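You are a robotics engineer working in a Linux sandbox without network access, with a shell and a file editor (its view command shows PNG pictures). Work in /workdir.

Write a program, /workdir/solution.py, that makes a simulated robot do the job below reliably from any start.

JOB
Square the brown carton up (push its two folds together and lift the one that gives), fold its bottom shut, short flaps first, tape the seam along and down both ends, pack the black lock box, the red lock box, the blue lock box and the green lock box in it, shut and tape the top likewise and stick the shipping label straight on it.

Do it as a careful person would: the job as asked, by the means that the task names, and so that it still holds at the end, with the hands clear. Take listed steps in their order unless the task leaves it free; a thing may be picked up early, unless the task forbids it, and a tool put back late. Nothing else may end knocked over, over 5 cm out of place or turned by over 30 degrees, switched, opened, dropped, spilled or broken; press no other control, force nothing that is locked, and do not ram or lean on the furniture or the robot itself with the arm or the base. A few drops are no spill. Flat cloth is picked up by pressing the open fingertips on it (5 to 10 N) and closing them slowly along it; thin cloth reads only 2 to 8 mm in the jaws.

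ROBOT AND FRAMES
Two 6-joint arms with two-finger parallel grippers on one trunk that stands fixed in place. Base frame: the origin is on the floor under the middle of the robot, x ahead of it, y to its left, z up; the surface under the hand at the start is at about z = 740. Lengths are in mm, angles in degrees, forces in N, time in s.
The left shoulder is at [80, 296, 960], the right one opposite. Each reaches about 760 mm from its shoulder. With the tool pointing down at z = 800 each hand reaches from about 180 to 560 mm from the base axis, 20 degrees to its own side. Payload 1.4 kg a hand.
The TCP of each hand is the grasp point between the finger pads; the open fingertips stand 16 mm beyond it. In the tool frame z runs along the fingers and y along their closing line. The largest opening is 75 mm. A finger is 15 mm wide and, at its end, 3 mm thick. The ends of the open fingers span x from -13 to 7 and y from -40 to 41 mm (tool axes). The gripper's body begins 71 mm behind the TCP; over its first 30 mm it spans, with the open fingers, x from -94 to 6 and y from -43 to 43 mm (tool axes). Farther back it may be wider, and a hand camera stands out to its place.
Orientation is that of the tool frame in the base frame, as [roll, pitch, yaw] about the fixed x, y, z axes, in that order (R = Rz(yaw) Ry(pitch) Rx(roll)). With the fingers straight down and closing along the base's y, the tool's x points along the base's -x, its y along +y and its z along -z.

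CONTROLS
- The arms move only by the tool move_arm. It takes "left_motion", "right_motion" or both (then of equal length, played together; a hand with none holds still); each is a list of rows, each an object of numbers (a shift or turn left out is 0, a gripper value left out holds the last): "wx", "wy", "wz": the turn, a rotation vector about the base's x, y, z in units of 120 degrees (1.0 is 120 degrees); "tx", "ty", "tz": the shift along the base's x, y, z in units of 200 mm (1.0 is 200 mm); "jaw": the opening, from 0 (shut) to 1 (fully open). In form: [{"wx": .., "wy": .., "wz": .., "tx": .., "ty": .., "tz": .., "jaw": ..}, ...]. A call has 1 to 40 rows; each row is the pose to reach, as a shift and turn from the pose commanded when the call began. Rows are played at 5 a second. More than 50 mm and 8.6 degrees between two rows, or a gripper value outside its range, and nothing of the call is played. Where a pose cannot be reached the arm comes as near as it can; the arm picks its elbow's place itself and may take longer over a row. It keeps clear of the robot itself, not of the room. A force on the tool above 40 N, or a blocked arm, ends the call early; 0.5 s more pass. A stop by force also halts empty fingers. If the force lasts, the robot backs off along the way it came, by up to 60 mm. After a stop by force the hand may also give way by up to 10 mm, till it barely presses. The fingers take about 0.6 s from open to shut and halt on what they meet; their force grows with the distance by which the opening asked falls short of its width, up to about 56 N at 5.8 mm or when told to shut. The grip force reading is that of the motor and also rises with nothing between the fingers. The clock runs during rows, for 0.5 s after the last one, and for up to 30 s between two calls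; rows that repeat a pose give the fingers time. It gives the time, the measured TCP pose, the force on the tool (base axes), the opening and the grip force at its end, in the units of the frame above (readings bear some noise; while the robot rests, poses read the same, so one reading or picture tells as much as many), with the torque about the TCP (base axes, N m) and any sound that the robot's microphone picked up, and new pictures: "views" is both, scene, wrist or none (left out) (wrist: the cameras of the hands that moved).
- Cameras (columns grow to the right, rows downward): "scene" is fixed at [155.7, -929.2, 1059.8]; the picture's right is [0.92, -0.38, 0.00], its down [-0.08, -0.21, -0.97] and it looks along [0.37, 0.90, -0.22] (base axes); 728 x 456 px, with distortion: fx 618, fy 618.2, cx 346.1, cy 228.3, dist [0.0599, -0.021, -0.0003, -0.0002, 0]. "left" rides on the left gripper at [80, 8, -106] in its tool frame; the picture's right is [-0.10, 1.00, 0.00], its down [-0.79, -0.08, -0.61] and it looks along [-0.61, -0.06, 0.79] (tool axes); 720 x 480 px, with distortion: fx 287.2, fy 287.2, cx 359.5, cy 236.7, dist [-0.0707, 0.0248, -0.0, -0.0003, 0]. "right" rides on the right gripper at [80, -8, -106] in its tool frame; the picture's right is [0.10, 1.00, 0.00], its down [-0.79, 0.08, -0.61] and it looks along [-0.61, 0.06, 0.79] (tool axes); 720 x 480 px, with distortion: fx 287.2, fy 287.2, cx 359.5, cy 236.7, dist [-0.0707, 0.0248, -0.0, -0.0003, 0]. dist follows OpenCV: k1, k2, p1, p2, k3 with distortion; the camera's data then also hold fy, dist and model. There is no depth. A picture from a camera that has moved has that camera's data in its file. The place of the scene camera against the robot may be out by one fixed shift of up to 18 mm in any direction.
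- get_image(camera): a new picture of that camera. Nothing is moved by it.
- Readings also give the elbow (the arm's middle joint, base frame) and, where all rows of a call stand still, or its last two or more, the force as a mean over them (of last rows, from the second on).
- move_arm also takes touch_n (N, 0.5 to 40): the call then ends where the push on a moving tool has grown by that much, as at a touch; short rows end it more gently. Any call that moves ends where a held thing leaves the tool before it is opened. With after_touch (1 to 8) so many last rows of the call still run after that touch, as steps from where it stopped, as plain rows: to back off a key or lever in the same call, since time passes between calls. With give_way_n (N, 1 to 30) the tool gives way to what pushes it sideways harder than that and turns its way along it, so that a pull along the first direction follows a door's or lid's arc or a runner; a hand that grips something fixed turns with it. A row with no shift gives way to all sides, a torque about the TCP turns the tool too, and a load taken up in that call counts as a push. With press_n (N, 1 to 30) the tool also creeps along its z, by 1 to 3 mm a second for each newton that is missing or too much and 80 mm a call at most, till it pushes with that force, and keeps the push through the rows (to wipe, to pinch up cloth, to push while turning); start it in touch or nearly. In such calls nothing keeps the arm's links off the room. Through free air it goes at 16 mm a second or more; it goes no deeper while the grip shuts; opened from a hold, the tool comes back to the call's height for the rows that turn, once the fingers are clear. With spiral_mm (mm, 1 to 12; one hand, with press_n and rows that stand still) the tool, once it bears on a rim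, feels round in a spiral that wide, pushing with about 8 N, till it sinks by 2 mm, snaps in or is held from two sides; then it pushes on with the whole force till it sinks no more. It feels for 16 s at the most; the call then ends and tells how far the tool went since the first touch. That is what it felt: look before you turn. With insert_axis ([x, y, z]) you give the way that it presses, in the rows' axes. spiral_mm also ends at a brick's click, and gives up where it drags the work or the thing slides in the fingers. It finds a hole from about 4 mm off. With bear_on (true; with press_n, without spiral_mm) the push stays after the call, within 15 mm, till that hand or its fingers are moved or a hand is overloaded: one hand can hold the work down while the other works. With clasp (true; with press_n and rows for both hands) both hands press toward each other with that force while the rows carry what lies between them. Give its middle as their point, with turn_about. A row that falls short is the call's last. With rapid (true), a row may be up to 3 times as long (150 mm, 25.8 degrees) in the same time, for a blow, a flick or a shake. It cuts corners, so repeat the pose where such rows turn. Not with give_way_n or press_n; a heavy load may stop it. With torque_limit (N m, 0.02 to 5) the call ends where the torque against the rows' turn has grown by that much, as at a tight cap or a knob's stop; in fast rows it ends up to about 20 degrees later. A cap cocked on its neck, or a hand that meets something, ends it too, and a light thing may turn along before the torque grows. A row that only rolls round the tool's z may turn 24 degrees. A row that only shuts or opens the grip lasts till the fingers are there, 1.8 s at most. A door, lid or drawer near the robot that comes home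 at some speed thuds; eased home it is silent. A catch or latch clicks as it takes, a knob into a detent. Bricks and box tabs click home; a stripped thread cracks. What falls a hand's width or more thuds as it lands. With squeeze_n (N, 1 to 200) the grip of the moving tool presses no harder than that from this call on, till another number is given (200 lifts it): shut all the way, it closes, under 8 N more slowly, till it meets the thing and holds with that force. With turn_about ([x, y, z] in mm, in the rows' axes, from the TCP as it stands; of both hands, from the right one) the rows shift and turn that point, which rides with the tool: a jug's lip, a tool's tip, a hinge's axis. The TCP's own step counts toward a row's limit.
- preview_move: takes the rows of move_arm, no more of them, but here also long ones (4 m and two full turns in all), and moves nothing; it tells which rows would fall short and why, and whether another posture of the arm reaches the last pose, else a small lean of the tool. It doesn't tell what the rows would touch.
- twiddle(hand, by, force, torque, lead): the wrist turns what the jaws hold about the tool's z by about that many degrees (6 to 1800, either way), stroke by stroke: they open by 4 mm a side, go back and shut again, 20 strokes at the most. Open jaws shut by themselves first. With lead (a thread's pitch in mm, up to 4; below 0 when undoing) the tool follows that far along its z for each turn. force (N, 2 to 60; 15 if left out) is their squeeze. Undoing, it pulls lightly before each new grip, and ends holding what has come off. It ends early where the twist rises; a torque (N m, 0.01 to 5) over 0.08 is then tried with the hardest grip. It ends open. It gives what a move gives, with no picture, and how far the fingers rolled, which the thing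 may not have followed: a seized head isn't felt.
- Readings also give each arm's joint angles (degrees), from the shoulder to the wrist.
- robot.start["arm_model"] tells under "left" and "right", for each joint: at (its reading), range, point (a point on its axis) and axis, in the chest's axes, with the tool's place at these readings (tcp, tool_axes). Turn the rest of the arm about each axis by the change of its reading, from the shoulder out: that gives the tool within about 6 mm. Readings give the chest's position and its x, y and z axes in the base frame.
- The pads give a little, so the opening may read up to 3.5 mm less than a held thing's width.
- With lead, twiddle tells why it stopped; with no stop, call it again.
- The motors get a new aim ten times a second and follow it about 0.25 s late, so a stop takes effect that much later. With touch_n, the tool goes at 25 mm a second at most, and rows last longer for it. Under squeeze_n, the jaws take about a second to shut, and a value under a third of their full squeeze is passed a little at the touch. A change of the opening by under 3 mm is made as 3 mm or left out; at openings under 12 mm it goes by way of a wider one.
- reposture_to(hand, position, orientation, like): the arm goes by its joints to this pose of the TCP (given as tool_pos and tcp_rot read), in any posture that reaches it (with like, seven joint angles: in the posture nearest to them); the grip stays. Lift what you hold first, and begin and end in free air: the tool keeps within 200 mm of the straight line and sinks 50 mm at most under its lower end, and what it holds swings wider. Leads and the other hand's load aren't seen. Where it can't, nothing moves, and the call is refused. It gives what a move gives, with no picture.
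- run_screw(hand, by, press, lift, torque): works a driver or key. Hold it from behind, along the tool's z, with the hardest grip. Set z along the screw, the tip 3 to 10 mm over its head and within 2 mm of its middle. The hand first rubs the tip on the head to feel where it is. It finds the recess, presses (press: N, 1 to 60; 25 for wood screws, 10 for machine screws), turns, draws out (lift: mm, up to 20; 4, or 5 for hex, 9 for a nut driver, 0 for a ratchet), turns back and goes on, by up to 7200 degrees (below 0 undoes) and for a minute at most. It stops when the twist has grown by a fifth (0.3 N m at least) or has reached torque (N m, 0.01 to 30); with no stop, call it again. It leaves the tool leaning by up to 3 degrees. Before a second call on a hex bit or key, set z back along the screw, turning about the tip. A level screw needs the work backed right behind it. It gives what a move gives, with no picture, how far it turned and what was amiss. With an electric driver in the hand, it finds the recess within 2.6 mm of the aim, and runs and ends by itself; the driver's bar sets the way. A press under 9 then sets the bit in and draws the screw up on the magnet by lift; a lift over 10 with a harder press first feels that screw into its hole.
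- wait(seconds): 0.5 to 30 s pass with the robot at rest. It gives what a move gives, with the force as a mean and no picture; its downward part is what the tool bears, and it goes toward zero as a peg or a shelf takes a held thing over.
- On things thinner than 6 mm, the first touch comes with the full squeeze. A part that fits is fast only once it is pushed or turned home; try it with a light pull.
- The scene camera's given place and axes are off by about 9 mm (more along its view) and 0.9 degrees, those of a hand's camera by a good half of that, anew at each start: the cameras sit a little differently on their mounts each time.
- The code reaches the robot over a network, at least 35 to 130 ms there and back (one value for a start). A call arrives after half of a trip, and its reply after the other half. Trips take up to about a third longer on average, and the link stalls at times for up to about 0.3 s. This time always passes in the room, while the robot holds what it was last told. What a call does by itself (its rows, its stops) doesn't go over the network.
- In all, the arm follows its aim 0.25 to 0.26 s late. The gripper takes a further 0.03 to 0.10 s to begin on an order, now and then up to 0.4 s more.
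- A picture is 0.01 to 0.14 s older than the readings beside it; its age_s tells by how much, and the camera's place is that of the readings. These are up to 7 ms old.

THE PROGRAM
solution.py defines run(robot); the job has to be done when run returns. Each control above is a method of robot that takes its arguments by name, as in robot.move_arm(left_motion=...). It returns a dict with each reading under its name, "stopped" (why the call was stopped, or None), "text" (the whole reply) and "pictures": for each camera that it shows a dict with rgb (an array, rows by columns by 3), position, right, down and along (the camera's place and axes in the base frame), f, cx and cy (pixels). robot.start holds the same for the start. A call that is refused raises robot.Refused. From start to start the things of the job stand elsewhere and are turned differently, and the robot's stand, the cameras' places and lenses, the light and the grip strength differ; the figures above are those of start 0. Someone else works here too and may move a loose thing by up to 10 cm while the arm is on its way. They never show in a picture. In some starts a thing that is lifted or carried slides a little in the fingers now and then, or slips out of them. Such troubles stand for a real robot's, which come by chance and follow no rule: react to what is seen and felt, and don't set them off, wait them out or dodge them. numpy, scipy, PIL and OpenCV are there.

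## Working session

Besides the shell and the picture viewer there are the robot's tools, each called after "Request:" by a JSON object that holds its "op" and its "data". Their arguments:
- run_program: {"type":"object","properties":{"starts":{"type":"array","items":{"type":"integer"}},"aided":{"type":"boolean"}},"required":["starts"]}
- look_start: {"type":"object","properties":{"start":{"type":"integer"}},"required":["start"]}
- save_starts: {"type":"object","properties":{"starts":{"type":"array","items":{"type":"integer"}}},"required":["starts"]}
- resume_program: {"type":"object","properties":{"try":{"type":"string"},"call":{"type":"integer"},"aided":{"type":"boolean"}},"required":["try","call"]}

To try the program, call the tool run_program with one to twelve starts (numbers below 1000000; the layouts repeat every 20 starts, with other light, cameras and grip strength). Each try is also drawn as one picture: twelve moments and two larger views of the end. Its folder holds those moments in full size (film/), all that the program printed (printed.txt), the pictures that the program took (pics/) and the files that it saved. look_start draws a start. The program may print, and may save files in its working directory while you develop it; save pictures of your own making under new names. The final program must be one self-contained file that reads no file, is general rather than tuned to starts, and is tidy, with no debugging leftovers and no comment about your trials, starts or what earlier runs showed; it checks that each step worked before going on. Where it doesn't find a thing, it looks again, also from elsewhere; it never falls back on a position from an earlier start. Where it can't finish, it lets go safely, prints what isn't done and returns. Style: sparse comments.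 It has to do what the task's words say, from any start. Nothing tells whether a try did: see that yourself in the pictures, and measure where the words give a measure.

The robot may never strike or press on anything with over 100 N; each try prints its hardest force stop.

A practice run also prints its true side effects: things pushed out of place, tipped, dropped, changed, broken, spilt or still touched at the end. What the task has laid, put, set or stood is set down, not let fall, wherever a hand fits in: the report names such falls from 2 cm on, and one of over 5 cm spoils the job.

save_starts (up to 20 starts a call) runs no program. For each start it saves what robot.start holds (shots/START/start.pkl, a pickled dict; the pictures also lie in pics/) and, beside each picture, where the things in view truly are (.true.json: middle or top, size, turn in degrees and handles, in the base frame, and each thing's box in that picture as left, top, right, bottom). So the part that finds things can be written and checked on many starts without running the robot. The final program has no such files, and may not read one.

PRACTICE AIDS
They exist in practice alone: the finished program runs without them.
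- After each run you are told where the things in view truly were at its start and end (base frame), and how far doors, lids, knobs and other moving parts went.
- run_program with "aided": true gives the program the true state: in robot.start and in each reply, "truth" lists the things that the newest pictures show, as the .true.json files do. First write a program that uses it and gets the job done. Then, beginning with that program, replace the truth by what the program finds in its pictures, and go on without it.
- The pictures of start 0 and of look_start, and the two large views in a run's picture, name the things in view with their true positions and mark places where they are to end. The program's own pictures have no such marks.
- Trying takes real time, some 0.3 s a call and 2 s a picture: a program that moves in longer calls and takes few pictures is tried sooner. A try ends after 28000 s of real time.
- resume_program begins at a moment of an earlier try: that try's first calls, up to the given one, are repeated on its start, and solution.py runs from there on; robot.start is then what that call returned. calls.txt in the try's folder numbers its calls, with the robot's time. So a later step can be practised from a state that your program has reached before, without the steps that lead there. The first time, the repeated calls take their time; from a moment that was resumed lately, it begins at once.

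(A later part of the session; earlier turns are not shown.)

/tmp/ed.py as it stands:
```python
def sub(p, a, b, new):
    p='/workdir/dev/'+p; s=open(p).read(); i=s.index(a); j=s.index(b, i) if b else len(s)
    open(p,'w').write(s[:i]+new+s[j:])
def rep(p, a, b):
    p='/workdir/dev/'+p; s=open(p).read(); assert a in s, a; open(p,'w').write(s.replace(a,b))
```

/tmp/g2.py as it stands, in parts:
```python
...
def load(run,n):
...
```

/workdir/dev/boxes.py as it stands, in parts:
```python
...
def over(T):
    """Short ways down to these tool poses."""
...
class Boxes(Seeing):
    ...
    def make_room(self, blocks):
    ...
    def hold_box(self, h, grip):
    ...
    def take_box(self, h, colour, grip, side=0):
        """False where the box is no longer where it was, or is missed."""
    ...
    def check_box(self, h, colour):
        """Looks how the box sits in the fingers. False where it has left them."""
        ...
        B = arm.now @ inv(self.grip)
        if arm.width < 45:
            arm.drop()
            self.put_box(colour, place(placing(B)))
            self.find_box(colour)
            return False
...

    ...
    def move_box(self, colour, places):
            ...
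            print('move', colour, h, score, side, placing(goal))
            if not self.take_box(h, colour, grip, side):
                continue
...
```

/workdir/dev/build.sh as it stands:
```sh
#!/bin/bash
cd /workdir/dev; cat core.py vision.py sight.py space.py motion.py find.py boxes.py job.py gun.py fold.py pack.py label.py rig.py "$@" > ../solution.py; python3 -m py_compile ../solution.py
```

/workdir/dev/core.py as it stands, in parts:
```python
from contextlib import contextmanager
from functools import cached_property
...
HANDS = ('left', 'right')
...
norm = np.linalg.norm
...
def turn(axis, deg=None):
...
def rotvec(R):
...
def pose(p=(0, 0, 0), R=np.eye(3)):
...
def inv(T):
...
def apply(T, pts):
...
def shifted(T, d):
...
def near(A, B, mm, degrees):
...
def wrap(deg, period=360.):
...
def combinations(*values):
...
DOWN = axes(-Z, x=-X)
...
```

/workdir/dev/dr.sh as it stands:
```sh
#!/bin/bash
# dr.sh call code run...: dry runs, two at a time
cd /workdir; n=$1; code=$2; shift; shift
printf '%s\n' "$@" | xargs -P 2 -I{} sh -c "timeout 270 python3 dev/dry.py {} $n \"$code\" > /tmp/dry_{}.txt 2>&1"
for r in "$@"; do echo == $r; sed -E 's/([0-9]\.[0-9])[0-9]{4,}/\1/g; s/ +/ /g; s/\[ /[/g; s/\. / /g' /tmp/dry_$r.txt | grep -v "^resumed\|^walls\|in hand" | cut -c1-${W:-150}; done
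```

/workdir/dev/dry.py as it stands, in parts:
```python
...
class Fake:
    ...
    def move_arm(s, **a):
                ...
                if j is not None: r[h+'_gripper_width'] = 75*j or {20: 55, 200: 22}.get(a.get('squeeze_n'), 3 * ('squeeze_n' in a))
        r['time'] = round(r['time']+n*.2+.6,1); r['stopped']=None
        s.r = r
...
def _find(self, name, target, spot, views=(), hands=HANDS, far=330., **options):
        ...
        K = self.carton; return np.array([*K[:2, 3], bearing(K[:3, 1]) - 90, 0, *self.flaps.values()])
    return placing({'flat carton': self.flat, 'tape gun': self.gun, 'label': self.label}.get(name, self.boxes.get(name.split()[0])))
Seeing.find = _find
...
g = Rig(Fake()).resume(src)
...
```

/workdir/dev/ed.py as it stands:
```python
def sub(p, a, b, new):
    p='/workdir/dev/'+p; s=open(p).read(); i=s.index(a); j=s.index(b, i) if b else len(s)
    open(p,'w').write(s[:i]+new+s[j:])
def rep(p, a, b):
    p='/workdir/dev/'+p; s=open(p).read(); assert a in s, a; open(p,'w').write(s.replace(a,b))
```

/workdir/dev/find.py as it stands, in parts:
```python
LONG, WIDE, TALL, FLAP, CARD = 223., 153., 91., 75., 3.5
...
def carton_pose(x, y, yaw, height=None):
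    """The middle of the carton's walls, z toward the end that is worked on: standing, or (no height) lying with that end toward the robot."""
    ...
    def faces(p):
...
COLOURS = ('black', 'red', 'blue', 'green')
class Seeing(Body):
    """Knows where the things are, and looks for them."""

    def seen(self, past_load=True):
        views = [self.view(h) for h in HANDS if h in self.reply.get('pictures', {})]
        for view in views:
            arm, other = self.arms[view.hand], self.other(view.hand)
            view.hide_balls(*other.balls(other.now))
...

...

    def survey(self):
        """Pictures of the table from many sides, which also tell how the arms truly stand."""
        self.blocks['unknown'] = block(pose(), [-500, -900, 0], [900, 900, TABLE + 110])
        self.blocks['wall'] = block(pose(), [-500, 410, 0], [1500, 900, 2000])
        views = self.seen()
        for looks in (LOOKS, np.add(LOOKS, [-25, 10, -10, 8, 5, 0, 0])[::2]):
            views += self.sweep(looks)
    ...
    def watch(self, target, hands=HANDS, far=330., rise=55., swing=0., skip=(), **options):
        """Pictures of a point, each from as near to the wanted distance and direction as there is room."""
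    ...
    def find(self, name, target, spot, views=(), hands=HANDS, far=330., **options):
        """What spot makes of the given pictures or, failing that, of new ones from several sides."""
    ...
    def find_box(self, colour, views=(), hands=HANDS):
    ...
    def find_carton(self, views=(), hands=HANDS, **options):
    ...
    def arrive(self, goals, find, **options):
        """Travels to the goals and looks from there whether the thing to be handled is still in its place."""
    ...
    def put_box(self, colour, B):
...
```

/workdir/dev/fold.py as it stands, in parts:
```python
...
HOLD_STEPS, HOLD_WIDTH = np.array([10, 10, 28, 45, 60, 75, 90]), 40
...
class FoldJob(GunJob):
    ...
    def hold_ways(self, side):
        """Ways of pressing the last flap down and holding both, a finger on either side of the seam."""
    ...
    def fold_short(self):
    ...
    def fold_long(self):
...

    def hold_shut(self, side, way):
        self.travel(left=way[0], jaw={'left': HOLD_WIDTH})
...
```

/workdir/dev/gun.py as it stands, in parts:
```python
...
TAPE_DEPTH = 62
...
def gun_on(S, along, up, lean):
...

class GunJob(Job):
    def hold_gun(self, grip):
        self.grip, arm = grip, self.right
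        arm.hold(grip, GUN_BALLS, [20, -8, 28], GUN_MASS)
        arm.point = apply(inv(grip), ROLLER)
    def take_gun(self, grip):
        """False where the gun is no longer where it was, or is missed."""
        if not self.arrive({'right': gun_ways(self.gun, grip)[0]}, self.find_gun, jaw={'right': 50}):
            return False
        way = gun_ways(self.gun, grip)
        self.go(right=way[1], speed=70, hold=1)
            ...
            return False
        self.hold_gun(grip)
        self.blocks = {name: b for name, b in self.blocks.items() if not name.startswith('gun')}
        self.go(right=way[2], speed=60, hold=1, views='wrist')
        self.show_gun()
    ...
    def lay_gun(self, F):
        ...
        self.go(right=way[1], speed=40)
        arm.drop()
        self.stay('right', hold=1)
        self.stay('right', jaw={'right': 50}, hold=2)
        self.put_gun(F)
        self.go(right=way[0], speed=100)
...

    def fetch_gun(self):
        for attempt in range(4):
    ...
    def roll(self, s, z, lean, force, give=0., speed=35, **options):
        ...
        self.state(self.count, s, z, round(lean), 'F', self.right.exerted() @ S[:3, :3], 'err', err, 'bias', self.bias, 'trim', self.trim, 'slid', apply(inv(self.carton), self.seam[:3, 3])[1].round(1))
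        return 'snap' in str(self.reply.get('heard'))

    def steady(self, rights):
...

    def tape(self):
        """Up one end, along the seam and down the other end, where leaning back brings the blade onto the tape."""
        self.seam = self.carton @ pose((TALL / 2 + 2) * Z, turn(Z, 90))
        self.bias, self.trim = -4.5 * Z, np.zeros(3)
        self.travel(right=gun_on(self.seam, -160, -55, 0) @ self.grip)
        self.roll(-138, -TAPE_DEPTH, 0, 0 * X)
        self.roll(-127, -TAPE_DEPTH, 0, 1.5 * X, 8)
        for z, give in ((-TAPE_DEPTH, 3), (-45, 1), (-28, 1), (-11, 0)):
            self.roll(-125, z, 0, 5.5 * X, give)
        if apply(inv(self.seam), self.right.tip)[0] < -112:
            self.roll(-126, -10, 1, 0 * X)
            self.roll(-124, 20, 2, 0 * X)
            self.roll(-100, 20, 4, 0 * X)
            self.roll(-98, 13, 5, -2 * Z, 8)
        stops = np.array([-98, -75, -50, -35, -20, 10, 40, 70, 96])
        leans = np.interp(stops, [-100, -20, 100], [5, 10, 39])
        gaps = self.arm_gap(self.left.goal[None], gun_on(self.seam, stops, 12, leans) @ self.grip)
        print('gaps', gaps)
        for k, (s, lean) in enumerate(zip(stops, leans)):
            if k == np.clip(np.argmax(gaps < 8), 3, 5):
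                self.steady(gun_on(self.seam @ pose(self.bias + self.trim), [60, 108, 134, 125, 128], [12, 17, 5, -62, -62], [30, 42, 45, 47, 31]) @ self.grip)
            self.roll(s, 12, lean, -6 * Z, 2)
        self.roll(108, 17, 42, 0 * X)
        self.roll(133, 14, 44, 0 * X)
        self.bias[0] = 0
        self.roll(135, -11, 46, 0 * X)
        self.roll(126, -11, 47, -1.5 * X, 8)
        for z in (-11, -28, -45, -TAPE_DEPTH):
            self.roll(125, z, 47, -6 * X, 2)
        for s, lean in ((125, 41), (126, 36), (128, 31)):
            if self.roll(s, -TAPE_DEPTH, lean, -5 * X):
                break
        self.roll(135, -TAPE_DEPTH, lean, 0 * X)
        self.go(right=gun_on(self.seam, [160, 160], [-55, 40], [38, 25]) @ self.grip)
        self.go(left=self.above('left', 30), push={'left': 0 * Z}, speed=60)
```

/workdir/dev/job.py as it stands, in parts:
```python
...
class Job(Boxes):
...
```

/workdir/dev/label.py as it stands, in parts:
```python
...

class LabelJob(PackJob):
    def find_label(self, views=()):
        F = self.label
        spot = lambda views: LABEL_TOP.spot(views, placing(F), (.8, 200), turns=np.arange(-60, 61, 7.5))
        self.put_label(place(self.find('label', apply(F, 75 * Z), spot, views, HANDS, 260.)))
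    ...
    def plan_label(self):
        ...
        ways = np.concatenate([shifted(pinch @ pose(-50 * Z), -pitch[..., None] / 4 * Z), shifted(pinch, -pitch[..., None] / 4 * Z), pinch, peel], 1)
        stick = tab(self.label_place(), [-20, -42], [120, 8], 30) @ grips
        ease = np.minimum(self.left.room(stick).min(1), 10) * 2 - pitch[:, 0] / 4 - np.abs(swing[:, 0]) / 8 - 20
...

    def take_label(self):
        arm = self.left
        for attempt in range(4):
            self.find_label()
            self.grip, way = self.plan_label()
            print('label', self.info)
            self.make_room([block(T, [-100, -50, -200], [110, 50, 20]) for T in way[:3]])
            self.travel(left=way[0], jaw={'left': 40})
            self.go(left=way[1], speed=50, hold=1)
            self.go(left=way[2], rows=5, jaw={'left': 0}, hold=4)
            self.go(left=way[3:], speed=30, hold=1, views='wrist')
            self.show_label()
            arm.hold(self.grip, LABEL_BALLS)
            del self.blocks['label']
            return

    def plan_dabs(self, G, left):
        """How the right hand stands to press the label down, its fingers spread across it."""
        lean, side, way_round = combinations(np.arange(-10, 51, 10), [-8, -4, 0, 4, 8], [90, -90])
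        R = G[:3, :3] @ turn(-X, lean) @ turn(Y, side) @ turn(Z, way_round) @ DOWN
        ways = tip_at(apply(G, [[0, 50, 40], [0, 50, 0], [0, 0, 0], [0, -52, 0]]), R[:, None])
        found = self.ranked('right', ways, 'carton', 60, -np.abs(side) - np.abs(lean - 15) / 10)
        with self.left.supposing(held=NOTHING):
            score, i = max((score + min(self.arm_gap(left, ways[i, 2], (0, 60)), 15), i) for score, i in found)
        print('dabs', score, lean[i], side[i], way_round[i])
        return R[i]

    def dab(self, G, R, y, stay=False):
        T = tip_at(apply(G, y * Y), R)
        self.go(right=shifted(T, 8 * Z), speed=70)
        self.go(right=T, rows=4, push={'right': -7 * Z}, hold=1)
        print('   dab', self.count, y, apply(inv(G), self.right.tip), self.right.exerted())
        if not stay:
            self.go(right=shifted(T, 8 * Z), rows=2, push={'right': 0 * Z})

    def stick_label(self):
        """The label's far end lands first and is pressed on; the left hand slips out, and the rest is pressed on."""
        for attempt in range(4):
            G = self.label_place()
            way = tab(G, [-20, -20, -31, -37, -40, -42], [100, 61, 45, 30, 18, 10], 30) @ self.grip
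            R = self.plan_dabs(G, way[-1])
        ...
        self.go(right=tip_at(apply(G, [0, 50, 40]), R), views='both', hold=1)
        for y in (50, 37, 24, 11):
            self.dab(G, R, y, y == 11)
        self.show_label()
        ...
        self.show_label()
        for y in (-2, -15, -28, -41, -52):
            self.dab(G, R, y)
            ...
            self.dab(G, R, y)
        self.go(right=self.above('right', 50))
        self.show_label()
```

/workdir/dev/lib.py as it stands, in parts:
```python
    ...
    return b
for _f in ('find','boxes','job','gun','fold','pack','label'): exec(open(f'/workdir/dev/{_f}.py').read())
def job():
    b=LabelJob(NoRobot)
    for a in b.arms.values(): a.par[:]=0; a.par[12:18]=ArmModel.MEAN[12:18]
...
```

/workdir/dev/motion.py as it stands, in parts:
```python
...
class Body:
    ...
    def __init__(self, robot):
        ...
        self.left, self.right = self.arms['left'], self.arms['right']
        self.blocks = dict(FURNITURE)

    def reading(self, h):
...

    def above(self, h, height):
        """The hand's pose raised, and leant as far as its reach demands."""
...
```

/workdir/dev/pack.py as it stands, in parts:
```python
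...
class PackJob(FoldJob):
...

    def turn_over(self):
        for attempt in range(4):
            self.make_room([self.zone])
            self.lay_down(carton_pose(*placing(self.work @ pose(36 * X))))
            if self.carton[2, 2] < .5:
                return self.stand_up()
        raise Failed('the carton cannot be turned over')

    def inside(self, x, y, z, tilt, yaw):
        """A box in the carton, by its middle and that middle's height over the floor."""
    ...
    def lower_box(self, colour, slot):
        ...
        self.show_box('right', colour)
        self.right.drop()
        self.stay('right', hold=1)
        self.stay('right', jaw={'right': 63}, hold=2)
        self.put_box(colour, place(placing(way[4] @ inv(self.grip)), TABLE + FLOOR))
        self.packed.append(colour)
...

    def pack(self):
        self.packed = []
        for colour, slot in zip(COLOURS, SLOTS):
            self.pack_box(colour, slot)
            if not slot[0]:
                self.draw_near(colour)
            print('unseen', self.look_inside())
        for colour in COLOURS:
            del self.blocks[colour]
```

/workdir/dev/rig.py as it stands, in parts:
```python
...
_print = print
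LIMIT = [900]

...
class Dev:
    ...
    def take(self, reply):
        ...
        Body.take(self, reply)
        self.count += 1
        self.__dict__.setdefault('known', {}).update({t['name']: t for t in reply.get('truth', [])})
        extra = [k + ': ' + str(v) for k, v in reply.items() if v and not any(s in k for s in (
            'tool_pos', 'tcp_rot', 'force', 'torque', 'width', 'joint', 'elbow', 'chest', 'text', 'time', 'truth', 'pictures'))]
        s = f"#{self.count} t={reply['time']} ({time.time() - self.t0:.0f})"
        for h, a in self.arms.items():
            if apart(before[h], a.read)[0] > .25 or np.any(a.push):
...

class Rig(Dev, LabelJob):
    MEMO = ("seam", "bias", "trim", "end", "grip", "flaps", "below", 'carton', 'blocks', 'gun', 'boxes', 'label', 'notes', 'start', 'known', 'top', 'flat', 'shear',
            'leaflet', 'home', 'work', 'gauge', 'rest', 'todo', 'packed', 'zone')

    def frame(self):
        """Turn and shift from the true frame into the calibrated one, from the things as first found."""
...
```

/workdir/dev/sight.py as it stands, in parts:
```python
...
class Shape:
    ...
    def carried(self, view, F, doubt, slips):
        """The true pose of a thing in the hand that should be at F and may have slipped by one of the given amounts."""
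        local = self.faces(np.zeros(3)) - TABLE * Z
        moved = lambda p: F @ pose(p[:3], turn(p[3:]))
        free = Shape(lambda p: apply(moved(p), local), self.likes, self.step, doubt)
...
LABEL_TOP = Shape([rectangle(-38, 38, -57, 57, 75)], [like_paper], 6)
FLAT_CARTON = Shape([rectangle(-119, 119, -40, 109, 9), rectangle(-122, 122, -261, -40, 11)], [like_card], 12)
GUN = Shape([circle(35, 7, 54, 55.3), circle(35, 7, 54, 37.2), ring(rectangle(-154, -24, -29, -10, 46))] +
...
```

```bash
cd /workdir/dev; cat > main.py <<'E'


class Packer(LabelJob):
    def let_go(self):
        """Takes the force off, backs both hands away and sets down what they hold."""
        self.stay(*HANDS, push={h: 0 * Z for h in HANDS}, hold=2)
        for h, arm in self.arms.items():
            arm.point = TIP
            if arm.load is None and .8 < arm.width < 8:
                self.stay(h, jaw={h: 26}, hold=2)
            for goal in (lambda: self.above(h, 15) @ pose(-25 * Z), lambda: self.above(h, 70)):
                with suppress(Failed):
                    self.go(**{h: goal()}, speed=60)
        if self.carrying == 'gun':
            self.lay_gun(self.gun)
        elif self.carrying in COLOURS:
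            self.put_away()
        self.park(*HANDS)

    def seal(self):
        """Folds the upper end shut and tapes it; once more where the tape broke or a flap springs up."""
        for attempt in range(3):
            self.ready_gun()
            self.find_carton()
            if self.is_shut():
                self.press_shut()
            else:
                self.fold_short()
                self.fold_long()
            self.fetch_gun()
            whole = self.tape()
            self.lay_gun(self.gun)
            self.find_carton()
            print('sealed', whole, self.is_shut())
            if whole and self.is_shut():
                return
        raise Failed('the tape does not hold')

    def steps(self):
        return (('looking the table over', self.survey), ('making room', self.choose_work_place), ('squaring the carton up', self.square),
                ('standing it on end', self.stand_up), ('folding and taping the bottom', self.seal), ('turning it over', self.turn_over),
                ('packing the boxes', self.pack), ('folding and taping the top', self.seal), ('putting the tape gun back', self.return_gun),
                ('labelling', self.put_label_on), ('clearing the hands', lambda: self.park(*HANDS)))

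    def work_through(self, first=0, last=99):
        steps = self.steps()
        for k, (name, step) in list(enumerate(steps))[first:last]:
            for attempt in range(3):
                try:
                    self.stage = k
                    print('STEP', k, name, self.count, self.reply['time'], round(time.process_time()))
                    step()
                    break
                except (Failed, self.robot.Refused) as trouble:
                    print(f'TROUBLE with {name}: {trouble}', self.count)
                    with suppress(Failed, self.robot.Refused):
                        self.let_go()
            else:
                return print('Not done: ' + ', '.join(name for name, step in steps[k:]))
        print('DONE', self.count, self.reply['time'])
E
cat > /tmp/p.py <<'E'
from ed import *
rep('core.py','from contextlib import contextmanager','from contextlib import contextmanager, suppress')
rep('motion.py','        self.blocks = dict(FURNITURE)\n','        self.blocks, self.carrying = dict(FURNITURE), None\n')
# gun
rep('gun.py','''        self.grip, arm = grip, self.right
''','''        self.grip, self.carrying, arm = grip, 'gun', self.right
''')
rep('gun.py','''        if not self.arrive({'right': gun_ways(self.gun, grip)[0]}, self.find_gun, jaw={'right': 50}):
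            return False
''','''        there = self.arrive({'right': gun_ways(self.gun, grip)[0]}, self.find_gun, jaw={'right': 50})
        self.home = self.home if self.gun_used else self.gun
        if not there:
            return False
''')
rep('gun.py','''        self.hold_gun(grip)
        self.blocks =''','''        self.hold_gun(grip)
        self.gun_used = True
        self.blocks =''')
rep('gun.py','''class GunJob(Job):
''','''class GunJob(Job):
    gun_used = False

''')
rep('gun.py','''        arm.drop()
        self.stay('right', hold=1)
        self.stay('right', jaw={'right': 50}, hold=2)
''','''        self.release('right', 50)
''')
rep('gun.py','''    def fetch_gun(self):''','''    def return_gun(self):
        x, y, yaw = combinations([0, -12, 12], [0, -12, 12], [0, -10, 10])
        order = np.argsort(np.abs(x) + np.abs(y) + np.abs(yaw))
        for attempt in range(3):
            if near(self.gun, self.home, 25, 15):
                return
            self.move_gun((self.home @ pose(np.c_[x, y, 0 * x], turn(Z, yaw)))[order])
        raise Failed('the tape gun is not back in its place')

    def fetch_gun(self):''')
rep('gun.py','''        return 'snap' in str(self.reply.get('heard'))
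''','''        self.sounds += [word for word in str(self.reply.get('heard')).split(', ') if word in ('rip', 'snap')]
        return err
''')
sub('gun.py','    def tape(self):',None,'''    def tape(self):
        """Up one end, along the seam and down the other, where leaning back brings the blade onto the tape. False where the strip is not whole."""
        self.seam = self.carton @ pose((TALL / 2 + 2) * Z, turn(Z, 90))
        self.bias, self.trim, self.sounds = -4.5 * Z, np.zeros(3), []
        self.travel(right=gun_on(self.seam, -160, -55, 0) @ self.grip, views='wrist')
        self.roll(-140, -TAPE_DEPTH, 0, 0 * X)
        self.roll(-134, -TAPE_DEPTH, 0, 0 * X)
        self.roll(-127, -TAPE_DEPTH, 0, 1.5 * X, 8)
        for z, give in ((-TAPE_DEPTH, 3), (-45, 1), (-28, 1)):
            self.roll(-125, z, 0, 5.5 * X, give)
        begun, self.sounds = 'rip' in self.sounds, []
        if self.roll(-125, -11, 0, 5.5 * X)[0] < 10:
            self.roll(-126, -10, 1, 0 * X)
            self.roll(-124, 20, 2, 0 * X)
            self.roll(-100, 20, 4, 0 * X)
            self.roll(-98, 13, 5, -2 * Z, 8)
        stops = np.array([-98, -75, -50, -35, -20, 10, 40, 70, 96])
        leans = np.interp(stops, [-100, -20, 100], [5, 10, 39])
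        gaps = self.arm_gap(self.left.goal[None], gun_on(self.seam, stops, 12, leans) @ self.grip)
        print('gaps', gaps)
        for k, (s, lean) in enumerate(zip(stops, leans)):
            if k == np.clip(np.argmax(gaps < 8), 3, 5):
                self.steady(gun_on(self.seam @ pose(self.bias + self.trim), [60, 108, 134, 125, 128], [12, 17, 5, -62, -62], [30, 42, 45, 47, 31]) @ self.grip)
            self.roll(s, 12, lean, -6 * Z, 2)
        self.roll(108, 17, 42, 0 * X)
        self.bias[0] = 0
        for attempt in range(3):
            self.roll(135, 14, 44, 0 * X)
            if self.roll(136, -11, 46, 0 * X)[2] < 10:
                break
            self.seam, self.trim[2] = self.seam @ pose(10 * X), 0
        self.roll(126, -11, 47, -1.5 * X, 8)
        for z in (-11, -28):
            self.roll(125, z, 47, -6 * X, 2)
        whole, self.sounds = begun and 'snap' not in self.sounds and len(self.sounds) > 6, []
        for z in (-45, -TAPE_DEPTH):
            self.roll(125, z, 47, -6 * X, 2)
        whole &= 'rip' in self.sounds
        for s, lean in ((125, 41), (126, 36), (128, 31)):
            if self.sounds[-1:] != ['snap']:
                self.roll(s, -TAPE_DEPTH, lean, -5 * X)
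                last = lean
        self.roll(135, -TAPE_DEPTH, last, 0 * X)
        self.go(right=gun_on(self.seam, [160, 160], [-55, 40], [38, 25]) @ self.grip)
        self.go(left=self.above('left', 30), push={'left': 0 * Z}, speed=60)
        return whole
'''.replace("""        for s, lean in ((125, 41), (126, 36), (128, 31)):
            if self.sounds[-1:] != ['snap']:
                self.roll(s, -TAPE_DEPTH, lean, -5 * X)
                last = lean
        self.roll(135, -TAPE_DEPTH, last, 0 * X)
""","""        for s, lean in ((125, 41), (126, 36), (128, 31)):
            self.roll(s, -TAPE_DEPTH, lean, -5 * X)
            if self.sounds[-1:] == ['snap']:
                break
        self.roll(135, -TAPE_DEPTH, lean, 0 * X)
"""))
rep('motion.py','''    def above(self, h, height):''','''    def release(self, h, width):
        """Lets the surface take the weight over, then opens."""
        self.arms[h].drop()
        self.carrying = None
        self.stay(h, hold=1)
        self.stay(h, jaw={h: width}, hold=2)

    def above(self, h, height):''')
# boxes
rep('boxes.py','''        del self.blocks[colour]
        self.hold_box(h, grip)
''','''        del self.blocks[colour]
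        self.carrying = colour
        self.hold_box(h, grip)
''')
rep('boxes.py','''        if arm.width < 45:
            arm.drop()
''','''        if arm.width < 45:
            arm.drop()
            self.carrying = None
''')
sub('boxes.py',"            if not self.take_box(h, colour, grip, side):",None,'''            if self.take_box(h, colour, grip, side) and self.set_box(h, colour, goal):
                return
        raise Failed(f'the {colour} box cannot be taken')

    def set_box(self, h, colour, goal):
        self.travel(**{h: over(goal @ self.grip)[0]}, views='wrist')
        if not self.check_box(h, colour):
            return False
        way = over(goal @ self.grip)
        self.go(**{h: way[1:]}, speed=50, hold=1)
        self.release(h, 75)
        self.put_box(colour, goal)
        self.go(**{h: way[1::-1]}, speed=80, hold=1, views='wrist')
        self.find_box(colour, self.seen())
        return True

    def put_away(self):
        """Sets the box in the hand back where it was taken."""
        h = next(h for h, arm in self.arms.items() if arm.load)
        self.set_box(h, self.carrying, self.boxes[self.carrying])
''')
rep('pack.py','''        self.right.drop()
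        self.stay('right', hold=1)
        self.stay('right', jaw={'right': 63}, hold=2)
''','''        self.release('right', 63)
''')
sub('pack.py','    def turn_over(self):','    def inside(','''    def turn_over(self):
        for attempt in range(4):
            if self.below < FLAP:
                return self.stand_up()
            self.make_room([self.zone])
            self.lay_down(carton_pose(*placing(self.work @ pose(36 * X))))
        raise Failed('the carton cannot be turned over')

''')
sub('pack.py','    def pack(self):',None,'''    def pack(self):
        for colour, slot in zip(COLOURS, SLOTS):
            if colour not in self.packed:
                self.pack_box(colour, slot)
                if not slot[0]:
                    self.draw_near(colour)
                print('unseen', self.look_inside())
        for colour in COLOURS:
            del self.blocks[colour]
''')
rep('find.py','''    """Knows where the things are, and looks for them."""
''','''    """Knows where the things are, and looks for them."""

    def __init__(self, robot):
        super().__init__(robot)
        self.packed = []
''')
rep('fold.py','''    def hold_shut(self, side, way):''','''    def is_shut(self):
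        return min(self.flaps.values()) > 80

    def press_shut(self):
        ways, bonus = self.hold_ways(0)
        ways = shifted(ways[:, -1:], np.array([40, 0])[:, None] * Z)
        found = self.ranked('left', ways, 'carton', HOLD_WIDTH, bonus)
        if not found:
            raise Failed('the carton is out of reach')
        self.park('right')
        self.travel(left=ways[found[0][1], 0], jaw={'left': HOLD_WIDTH})
        self.go(left=ways[found[0][1], 1], speed=30, push={'left': -15 * Z}, hold=2)

    def hold_shut(self, side, way):''')
rep('label.py','''    def stick_label(self):''','''    def put_label_on(self):
        self.take_label()
        self.stick_label()

    def stick_label(self):''')
rep('label.py',"tab(G, [-20, -20, -31, -37, -40, -42], [100, 61, 45, 30, 18, 10], 30)","tab(G, [-10, -10, -21, -27, -30, -32], [100, 61, 45, 30, 18, 10], 30)")
rep('label.py',"tab(self.label_place(), [-20, -42], [120, 8], 30)","tab(self.label_place(), [-10, -32], [120, 8], 30)")
rep('label.py',"for y in (50, 37, 24, 11):\n            self.dab(G, R, y, y == 11)","for y in (50, 35, 20):\n            self.dab(G, R, y, y == 20)")
rep('label.py',"for y in (-2, -15, -28, -41, -52):","for y in (7, -6, -19, -32, -44, -54):")
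rep('label.py',"        self.go(right=self.above('right', 50))\n","        self.go(right=self.above('right', 50))\n        self.watch(G[:3, 3], ('right',), 220, 70)\n")
rep('rig.py','class Rig(Dev, LabelJob):','class Rig(Dev, Packer):')
rep('rig.py',"'packed', 'zone')","'packed', 'zone', 'carrying', 'gun_used', 'stage', 'sounds')")
rep('rig.py','''        self.count += 1
''','''        self.count += 1
        for t in reply.get('truth', []):
            was = self.__dict__.setdefault('known', {}).get(t['name'])
            if was and 'pivot' not in t and 'inside' not in t['name'] and norm(np.subtract(t['centre'], was['centre'])) > 9 and not any(s in t['name'] for s in (str(self.carrying), 'label' * (self.left.load is not None) or '?')):
                print('   MOVED', self.count, t['name'], np.subtract(t['centre'], was['centre']), round(wrap(t.get('yaw', 0) - was.get('yaw', 0))), t.get('tilt'))
''')
rep('rig.py','''    def frame(self):''','''    def survey(self):
        super().survey()
        self.frame()
        self.stay('left', 'right')

    def frame(self):''')
rep('rig.py','LIMIT = [900]','LIMIT = [1500]')
rep('build.sh','label.py rig.py','label.py main.py rig.py')
rep('lib.py',"'pack','label'):","'pack','label','main'):")
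rep('lib.py',"b=LabelJob(NoRobot)","b=Packer(NoRobot)")
E
PYTHONPATH=. python3 /tmp/p.py; cat > e50.py <<'E'


SRC = (None, None)


def main(g):
    g.quiet = True
    g.work_through()
E
./build.sh e50.py; grep -h "heard" ../runs/071_start5/out.txt | head -3 | sed 's/.*heard/heard/'; python3 - <<'E'
import pickle
L=pickle.load(open('/workdir/runs/071_start5/log2.pkl','rb'))
print([l['reply'].get('heard') for l in L[-118:-80]])
E
ls ../runs | tail -30 | tr '\n' ' '; N=60000 ./dr.sh 17 "g.quiet=True; g.work_through(1)" 066_start5 | grep -E "STEP|TROUBLE|DONE|Not done|Error|Trace|end|File|sealed"
```

```text
heard: rip
heard: rip, snap, rip
heard: rip
[None, None, None, 'rip', 'rip, snap, rip', 'rip', 'rip', None, None, None, None, 'rip', 'rip', 'rip', 'rip', 'rip', None, None, None, None, 'rip', 'rip', 'rip', 'rip, rip', None, None, None, None, 'rip', 'rip', 'rip', 'snap, rip', None, 'snap', None, None, None, None]
063_start16 063_start18 063_start19 063_start5 063_start8 064_start0 064_start11 064_start16 064_start2 064_start5 064_start8 065_start0 065_start11 065_start16 065_start19 065_start5 065_start8 066_start0 066_start11 066_start16 066_start19 066_start5 066_start8 067_start5 068_start5 069_start5 070_start5 071_start5 072_start5 073_start5 STEP 1 making room 17 81.4 1
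STEP 2 squaring the carton up 17 81.4 1
STEP 3 standing it on end 52 197.8 5
STEP 4 folding and taping the bottom 62 219.2 8
sealed False True
sealed False True
sealed False True
TROUBLE with folding and taping the bottom: the tape does not hold 271
STEP 4 folding and taping the bottom 277 636.0 35
sealed False True
sealed False True
sealed False True
TROUBLE with folding and taping the bottom: the tape does not hold 439
STEP 4 folding and taping the bottom 445 973.4 47
sealed False True
sealed False True
sealed False True
TROUBLE with folding and taping the bottom: the tape does not hold 607
Not done: folding and taping the bottom, turning it over, packing the boxes, folding and taping the top, putting the tape gun back, labelling, clearin
 end 1310.8 60
```

```bash
cd /workdir/dev; cat > /tmp/p.py <<'E'
from ed import *
rep('main.py','''        for attempt in range(3):
            self.ready_gun()''','''        for attempt in range(2):
            self.ready_gun()''')
rep('main.py','''                return
        raise Failed('the tape does not hold')''','''                return
        if not self.is_shut():
            raise Failed('the tape does not hold')''')
rep('dry.py',"r['stopped']=None","r['stopped']=None; r['heard']='rip' if g.carrying=='gun' else None")
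E
PYTHONPATH=. python3 /tmp/p.py; ./build.sh e50.py;  N=90000 ./dr.sh 17 "g.quiet=True; g.work_through(1)" 066_start5 066_start11 | grep -E "STEP|TROUBLE|DONE|Not done|Error|Trace|end|File|sealed"
```

```text
STEP 1 making room 17 81.4 1
STEP 2 squaring the carton up 17 81.4 1
STEP 3 standing it on end 52 197.8 5
STEP 4 folding and taping the bottom 62 219.2 8
sealed True True
STEP 5 turning it over 163 408.8 26
STEP 6 packing the boxes 181 456.0 35
STEP 7 folding and taping the top 281 688.2 60
sealed True True
STEP 8 putting the tape gun back 372 851.6 75
STEP 9 labelling 382 868.4 75
STEP 10 clearing the hands 454 971.0 79
DONE 455 974.2
 end 974.2 79
STEP 1 making room 17 80.0 1
STEP 2 squaring the carton up 37 120.2 5
STEP 3 standing it on end 72 241.6 11
STEP 4 folding and taping the bottom 82 265.0 14
sealed True True
STEP 5 turning it over 174 440.4 30
STEP 6 packing the boxes 192 482.0 38
STEP 7 folding and taping the top 291 713.8 73
sealed True True
STEP 8 putting the tape gun back 383 887.8 89
STEP 9 labelling 383 887.8 89
TROUBLE with labelling: the right hand cannot reach [457 -224 921.] 388
STEP 9 labelling 394 916.6 92
TROUBLE with labelling: the label is out of reach 395
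STEP 9 labelling 401 931.6 93
TROUBLE with labelling: the label is out of reach 402
Not done: labelling, clearing the hands
 end 946.6 93
```

```bash
cd /workdir; python3 dev/mont.py v/m.png 2 1 runs/071_start5/c376_left.png runs/071_start5/c377_left.png runs/071_start5/c377_right.png runs/071_start5/c384_right.png; sed -n '/^class View/,/^def level_grid/p' dev/vision.py | head -90
```

```text
class View:
    """One picture with its camera's pose in the base frame."""

    def __init__(self, pic, hand=None, read=None, width=75.):
        U, _, Vt = np.linalg.svd(np.c_[pic['right'], pic['down'], pic['along']])
        self.told = pose(pic['position'], U @ Vt)
        self.T = self.told
        self.rgb = np.ascontiguousarray(pic['rgb'][..., :3])
        self.f = np.array([pic['f'], pic.get('fy', pic['f'])])
        self.c = np.array([pic['cx'], pic['cy']])
        self.dist = np.array(pic.get('dist', [0] * 5), float)
        self.hand, self.read = hand, read
        self.free = np.full(self.rgb.shape[:2], 255, np.uint8)
        if hand:
            self.hide(read, finger_hulls(width), 7)
            self.free[355:] = 0

    @cached_property
    def tone(self):
        """Log red and log blue against green, with the grey gripper as the neutral, and log brightness."""
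        c = np.log(cv2.GaussianBlur(self.rgb[:360].astype(np.float32), (0, 0), .7) + 4)
        cast = np.log(self.rgb[400:440, 250:470].mean((0, 1), dtype=np.float32) + 4)
        c -= cast - cast[1]
        return (1000 * np.dstack([c[..., 0] - c[..., 1], c[..., 2] - c[..., 1], c.mean(2)])).astype(np.int16)

    def tones(self, P):
        tone, seen = self.sample(P, self.tone)
        return tone * np.float32(.001), seen

    def sight(self, P):
        """From the camera to these points, and a pixel's size there."""
        d = P - self.T[:3, 3]
        return d, norm(d, axis=-1) / self.f[0]

    def hide_balls(self, P, r):
        for u, size in zip(self.project(P), r / self.sight(P)[1]):
            cv2.circle(self.free, tuple(u.astype(int).tolist()), int(1.2 * size + 2), 0, -1)

    def hide(self, T, hulls, margin=0):
        for pts in hulls:
            P = apply(T, pts)
            a = np.linspace(0, 1, 9)[:, None, None, None]
            u = self.project((P[:, None] * a + P[None] * (1 - a)).reshape(-1, 3))
            u = u[u[:, 0] > -5e3]
            if len(u) > 2:
                hull = cv2.convexHull(u.astype(np.int32))
                cv2.fillConvexPoly(self.free, hull, 0)
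                if margin:
                    cv2.polylines(self.free, [hull], True, 0, 2 * margin)

    def project(self, P):
        Q = (np.asarray(P, float) - self.T[:3, 3]) @ self.T[:3, :3]
        x = Q[..., :2] / np.maximum(Q[..., 2:], 1)
        r2 = (x * x).sum(-1, keepdims=True)
        k = self.dist
        u = x * (1 + r2 * (k[0] + r2 * k[1])) * self.f + self.c
        u[(r2[..., 0] > (5 if self.hand else 1.3)) | (Q[..., 2] < 10)] = -1e4
        return u

    def rays(self, u):
        K = np.array([[self.f[0], 0, self.c[0]], [0, self.f[1], self.c[1]], [0, 0, 1]])
        x = cv2.undistortPointsIter(np.asarray(u, float).reshape(-1, 1, 2), K, self.dist, None, None, (3, 30, 1e-6))[:, 0]
        return np.c_[x, np.ones(len(x))] @ self.T[:3, :3].T

    def on_level(self, u, z):
        d = self.rays(u)
        return self.T[:3, 3] + d * (z - self.T[2, 3]) / np.minimum(d[:, 2:], -1e-3)

    def sample(self, P, image=None):
        u = self.project(P).astype(np.float32)
        shape = u.shape[:-1]
        u = u.reshape(-1, shape[-1], 2)
        val = cv2.remap(self.rgb if image is None else image, u, None, cv2.INTER_LINEAR)
        return val.reshape(shape + val.shape[2:]), cv2.remap(self.free, u, None, cv2.INTER_NEAREST).reshape(shape) > 0


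def level_grid(z, step, lo=(50, -700), hi=(950, 560)):
```

View /workdir/v/m.png

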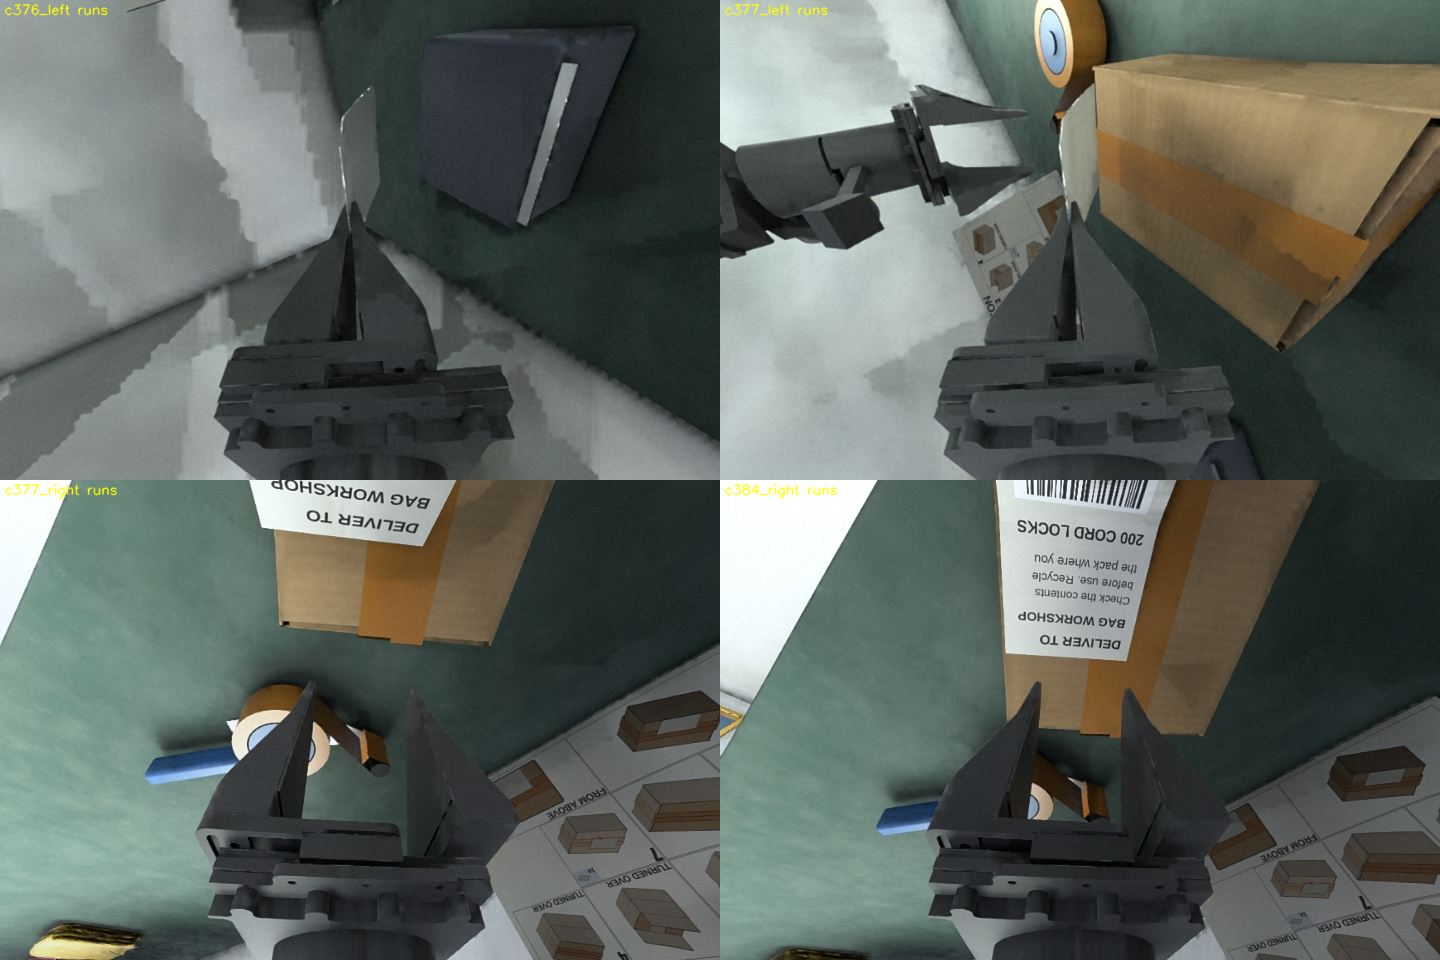

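```bash
cd /workdir/dev; cat > /tmp/p.py <<'E'
from ed import *
rep('sight.py','''FLAT_CARTON =''','''STUCK_LABEL = Shape([rectangle(-38, 38, -57, 57, 95)], [like_paper], 6)
HELD_LABEL = Shape([[[-38, *a], [38, *a], [38, *b], [-38, *b]] for a, b in (((-15, 0), (18, -1)), ((18, -1), (50, -6)), ((50, -6), (97, -17)))], [like_paper], 6)
FLAT_CARTON =''')
sub('label.py','    def take_label(self):',None,'''    def take_label(self):
        """Pinches the end that stands out from the feeder and peels the label off."""
        arm = self.left
        self.park('right')
        for attempt in range(4):
            self.grip, way = self.plan_label()
            print('label', self.info)
            if self.find_label():
                break
        self.grip, way = self.plan_label()
        self.travel(left=way[0], jaw={'left': 40})
        self.go(left=way[1], speed=50, hold=1)
        self.go(left=way[2], rows=5, jaw={'left': 0}, hold=4)
        self.go(left=way[3:], speed=30, hold=1, views='wrist')
        self.show_label()
        arm.hold(self.grip, LABEL_BALLS)
        self.carrying = 'label'
        del self.blocks['label']

    def check_label(self):
        """Looks from above how the label sits in the fingers. False where it sits otherwise than was thought."""
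        F = self.left.now @ inv(self.grip)

        def spot(views):
            with self.left.supposing(held=NOTHING):
                view = self.seen()[0]
            slips = [[x, 0, 0, 0, 0, yaw] for x in (0, -8, 8) for yaw in (0, -8, 8, -16, 16)]
            seen, share, length = HELD_LABEL.carried(view, F, [6, 6, 2, 4, 1.5, 10], slips)
            print('   in hand label', placing(inv(F) @ seen), round(share, 2), round(length))
            return place(placing(inv(F) @ seen), 0) if share > .7 and length > 140 else None

        slip = self.find('label', apply(F, 50 * Y), spot, (), ('right',), 230.)
        self.grip = inv(slip) @ self.grip
        self.left.hold(self.grip, LABEL_BALLS)
        return near(slip, pose(), 10, 4)

    def plan_dabs(self, G, left):
        """How the right hand stands to press the label down, its fingers spread across it."""
        lean, side, way_round = combinations(np.arange(-10, 51, 10), [-8, -4, 0, 4, 8], [90, -90])
        R = G[:3, :3] @ turn(-X, lean) @ turn(Y, side) @ turn(Z, way_round) @ DOWN
        ways = tip_at(apply(G, [[0, 50, 40], [0, 50, 0], [0, 20, 0], [0, -54, 0], [0, -54, 20]]), R[:, None])
        found = self.ranked('right', ways, 'carton', 60, -np.abs(side) - np.abs(lean - 15) / 10)
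        if not found:
            raise Failed('the label cannot be pressed on')
        with self.left.supposing(held=NOTHING):
            score, i = max((score + min(self.arm_gap(left, ways[i, 2], (0, 60)), 15), i) for score, i in found)
        print('dabs', score, lean[i], side[i], way_round[i])
        return R[i]

    def dab(self, G, R, places, stay=False):
        for y in places:
            T = tip_at(apply(G, y * Y), R)
            self.go(right=shifted(T, 8 * Z), speed=70)
            self.go(right=T, rows=4, push={'right': -7 * Z}, hold=1)
            if not (stay and y == places[-1]):
                self.go(right=shifted(T, 8 * Z), rows=2, push={'right': 0 * Z})

    def stick_label(self):
        """The label's far end lands first and is pressed on; the left hand slips out, and the rest is pressed on."""
        for attempt in range(4):
            self.travel(left=tab(self.label_place(), -10, 90, 30) @ self.grip, hold=1)
            self.show_label()
            if self.check_label() & self.find_carton(self.seen(), ('right',)):
                break
        G = self.label_place()
        way = tab(G, [-10, -10, -21, -27, -30, -32], [80, 61, 45, 30, 18, 10], 30) @ self.grip
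        R = self.plan_dabs(G, way[-1])
        self.go(left=way[0], speed=50, hold=1)
        self.go(left=way[1:], speed=25, hold=1)
        self.show_label()
        self.left.drop()
        self.travel(right=tip_at(apply(G, [0, 50, 40]), R), jaw={'right': 44})
        self.dab(G, R, (50, 35, 20), True)
        self.go(left=shifted(way[-1], 4 * Z), jaw={'left': 10}, hold=3)
        self.go(left=shifted(way[-1], 4 * Z - 45 * G[:3, 1]), speed=25)
        self.carrying, self.labelled = None, True
        self.go(left=self.above('left', 50) @ pose(-40 * Z), right=shifted(self.right.goal, 8 * Z), push={'right': 0 * Z})
        self.dab(G, R, (7, -6, -19, -32, -45))
        self.go(right=self.above('right', 50))

    def smooth_label(self):
        """Looks where the label lies and presses it on all over."""
        self.park('left')
        G = self.label_place()
        spot = lambda views: STUCK_LABEL.spot(views, placing(G), (.7, 150), 40, np.arange(-15, 16, 5))
        L = place(self.find('label', G[:3, 3], spot, (), ('right',), 230.), G[2, 3])
        print('   stuck', placing(inv(G) @ L), [(round(f[1], 2), round(f[2])) for f in STUCK_LABEL.fits])
        self.show_label()
        R = self.plan_dabs(L, self.left.goal)
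        self.travel(right=tip_at(apply(L, [0, 50, 40]), R), jaw={'right': 56})
        self.dab(L, R, np.linspace(50, -50, 7))
        self.stay('right', jaw={'right': 14})
        self.dab(L, R, np.linspace(-50, 50, 8))
        self.go(right=self.above('right', 50), views='wrist')
        self.show_label()
        if not near(G, L, 40, 8):
            print('The label is not straight.')

    def put_label_on(self):
        if not self.labelled:
            if self.carrying is None:
                self.take_label()
            self.stick_label()
        self.smooth_label()
''')
rep('label.py','''class LabelJob(PackJob):
''','''class LabelJob(PackJob):
    labelled = False

''')
rep('label.py','''        for attempt in range(4):
            self.grip, way = self.plan_label()
            print('label', self.info)
            if self.find_label():
                break
        self.grip, way = self.plan_label()
''','''        self.find_label()
        self.grip, way = self.plan_label()
        print('label', self.info)
''')
rep('sight.py','''        local = self.faces(np.zeros(3)) - TABLE * Z
''','''        local = self.faces(np.zeros(3)) - TABLE * Z
''')
rep('rig.py',"'stage', 'sounds')","'stage', 'sounds', 'labelled')")
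rep('dry.py',"    return placing({'flat carton'","    if name == 'label' and self.carrying: return pose()\n    if name == 'label' and self.labelled: return placing(self.label_place())\n    return placing({'flat carton'")
E
PYTHONPATH=. python3 /tmp/p.py; cat > /tmp/t.py <<'E'
exec(open('/workdir/dev/lib.py').read())
import copy
run='071_start5'; S=shots(run); L=logs(run)
g=job(); l=L[377]
for h in HANDS: g.arms[h].__dict__.update(copy.deepcopy(l['arms'][h]))
g.__dict__.update(l['memo'])
F=g.left.now@inv(g.grip); v=S[377,'r']
slips = [[x, 0, 0, 0, 0, yaw] for x in (0, -8, 8) for yaw in (0, -8, 8, -16, 16)]
seen,share,length=HELD_LABEL.carried(v,F,[6, 6, 2, 4, 1.5, 10],slips); print(placing(inv(F)@seen),(inv(F)@seen)[:3,3],rotvec((inv(F)@seen)[:3,:3]),share,length)
G=g.label_place(); p=STUCK_LABEL.spot([S[443,'r']],placing(G),(.7,150),40,np.arange(-15,16,5)); print(placing(inv(G)@place(p)),STUCK_LABEL.fits, G[2,3])
E
python3 /tmp/t.py; ./build.sh e50.py; N=90000 ./dr.sh 17 "g.quiet=True; g.work_through(1)" 066_start8 066_start11 | grep -E "TROUBLE|DONE|Not done|Error|Trace|end|File|sealed|dabs"
```

```text
[  7.  -14.4  -3.5] [  7.  -14.4   0.5] [-1.6 -0.9 -3.5] 0.9908747257397498 142.68596050652397
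[ 5.1 -8.7 -0.5] [(array([ 410.3, -152.4, -136.2]), np.float64(1.0), np.float64(384.0))] 835.0
STEP 3 standing it on end 62 218.7 6
sealed True True
sealed True True
dabs 29.5 10 0 90
dabs 29.5 10 0 90
DONE 480 997.3
 end 997.3 78
STEP 3 standing it on end 72 242.2 11
sealed True True
sealed True True
dabs 29.5 10 0 90
dabs 29.5 10 0 90
DONE 472 1024.8
 end 1024.8 94
```

```bash
cd /workdir/dev; cat > /tmp/p.py <<'E'
from ed import *
rep('label.py',"slips = [[x, 0, 0, 0, 0, yaw] for x in (0, -8, 8) for yaw in (0, -8, 8, -16, 16)]","slips = [[x, y, 0, 0, 0, yaw] for x in (0, -8, 8) for y in (0, -10) for yaw in (0, -8, 8, -16, 16)]")
rep('label.py',"return place(placing(inv(F) @ seen), 0) if share > .7 and length > 140 else None","return place(placing(inv(F) @ seen) * [1, 0, 1], 0) if share > .7 and length > 180 else None")
E
PYTHONPATH=. python3 /tmp/p.py; ./build.sh e50.py
```

```text
(no output)
```

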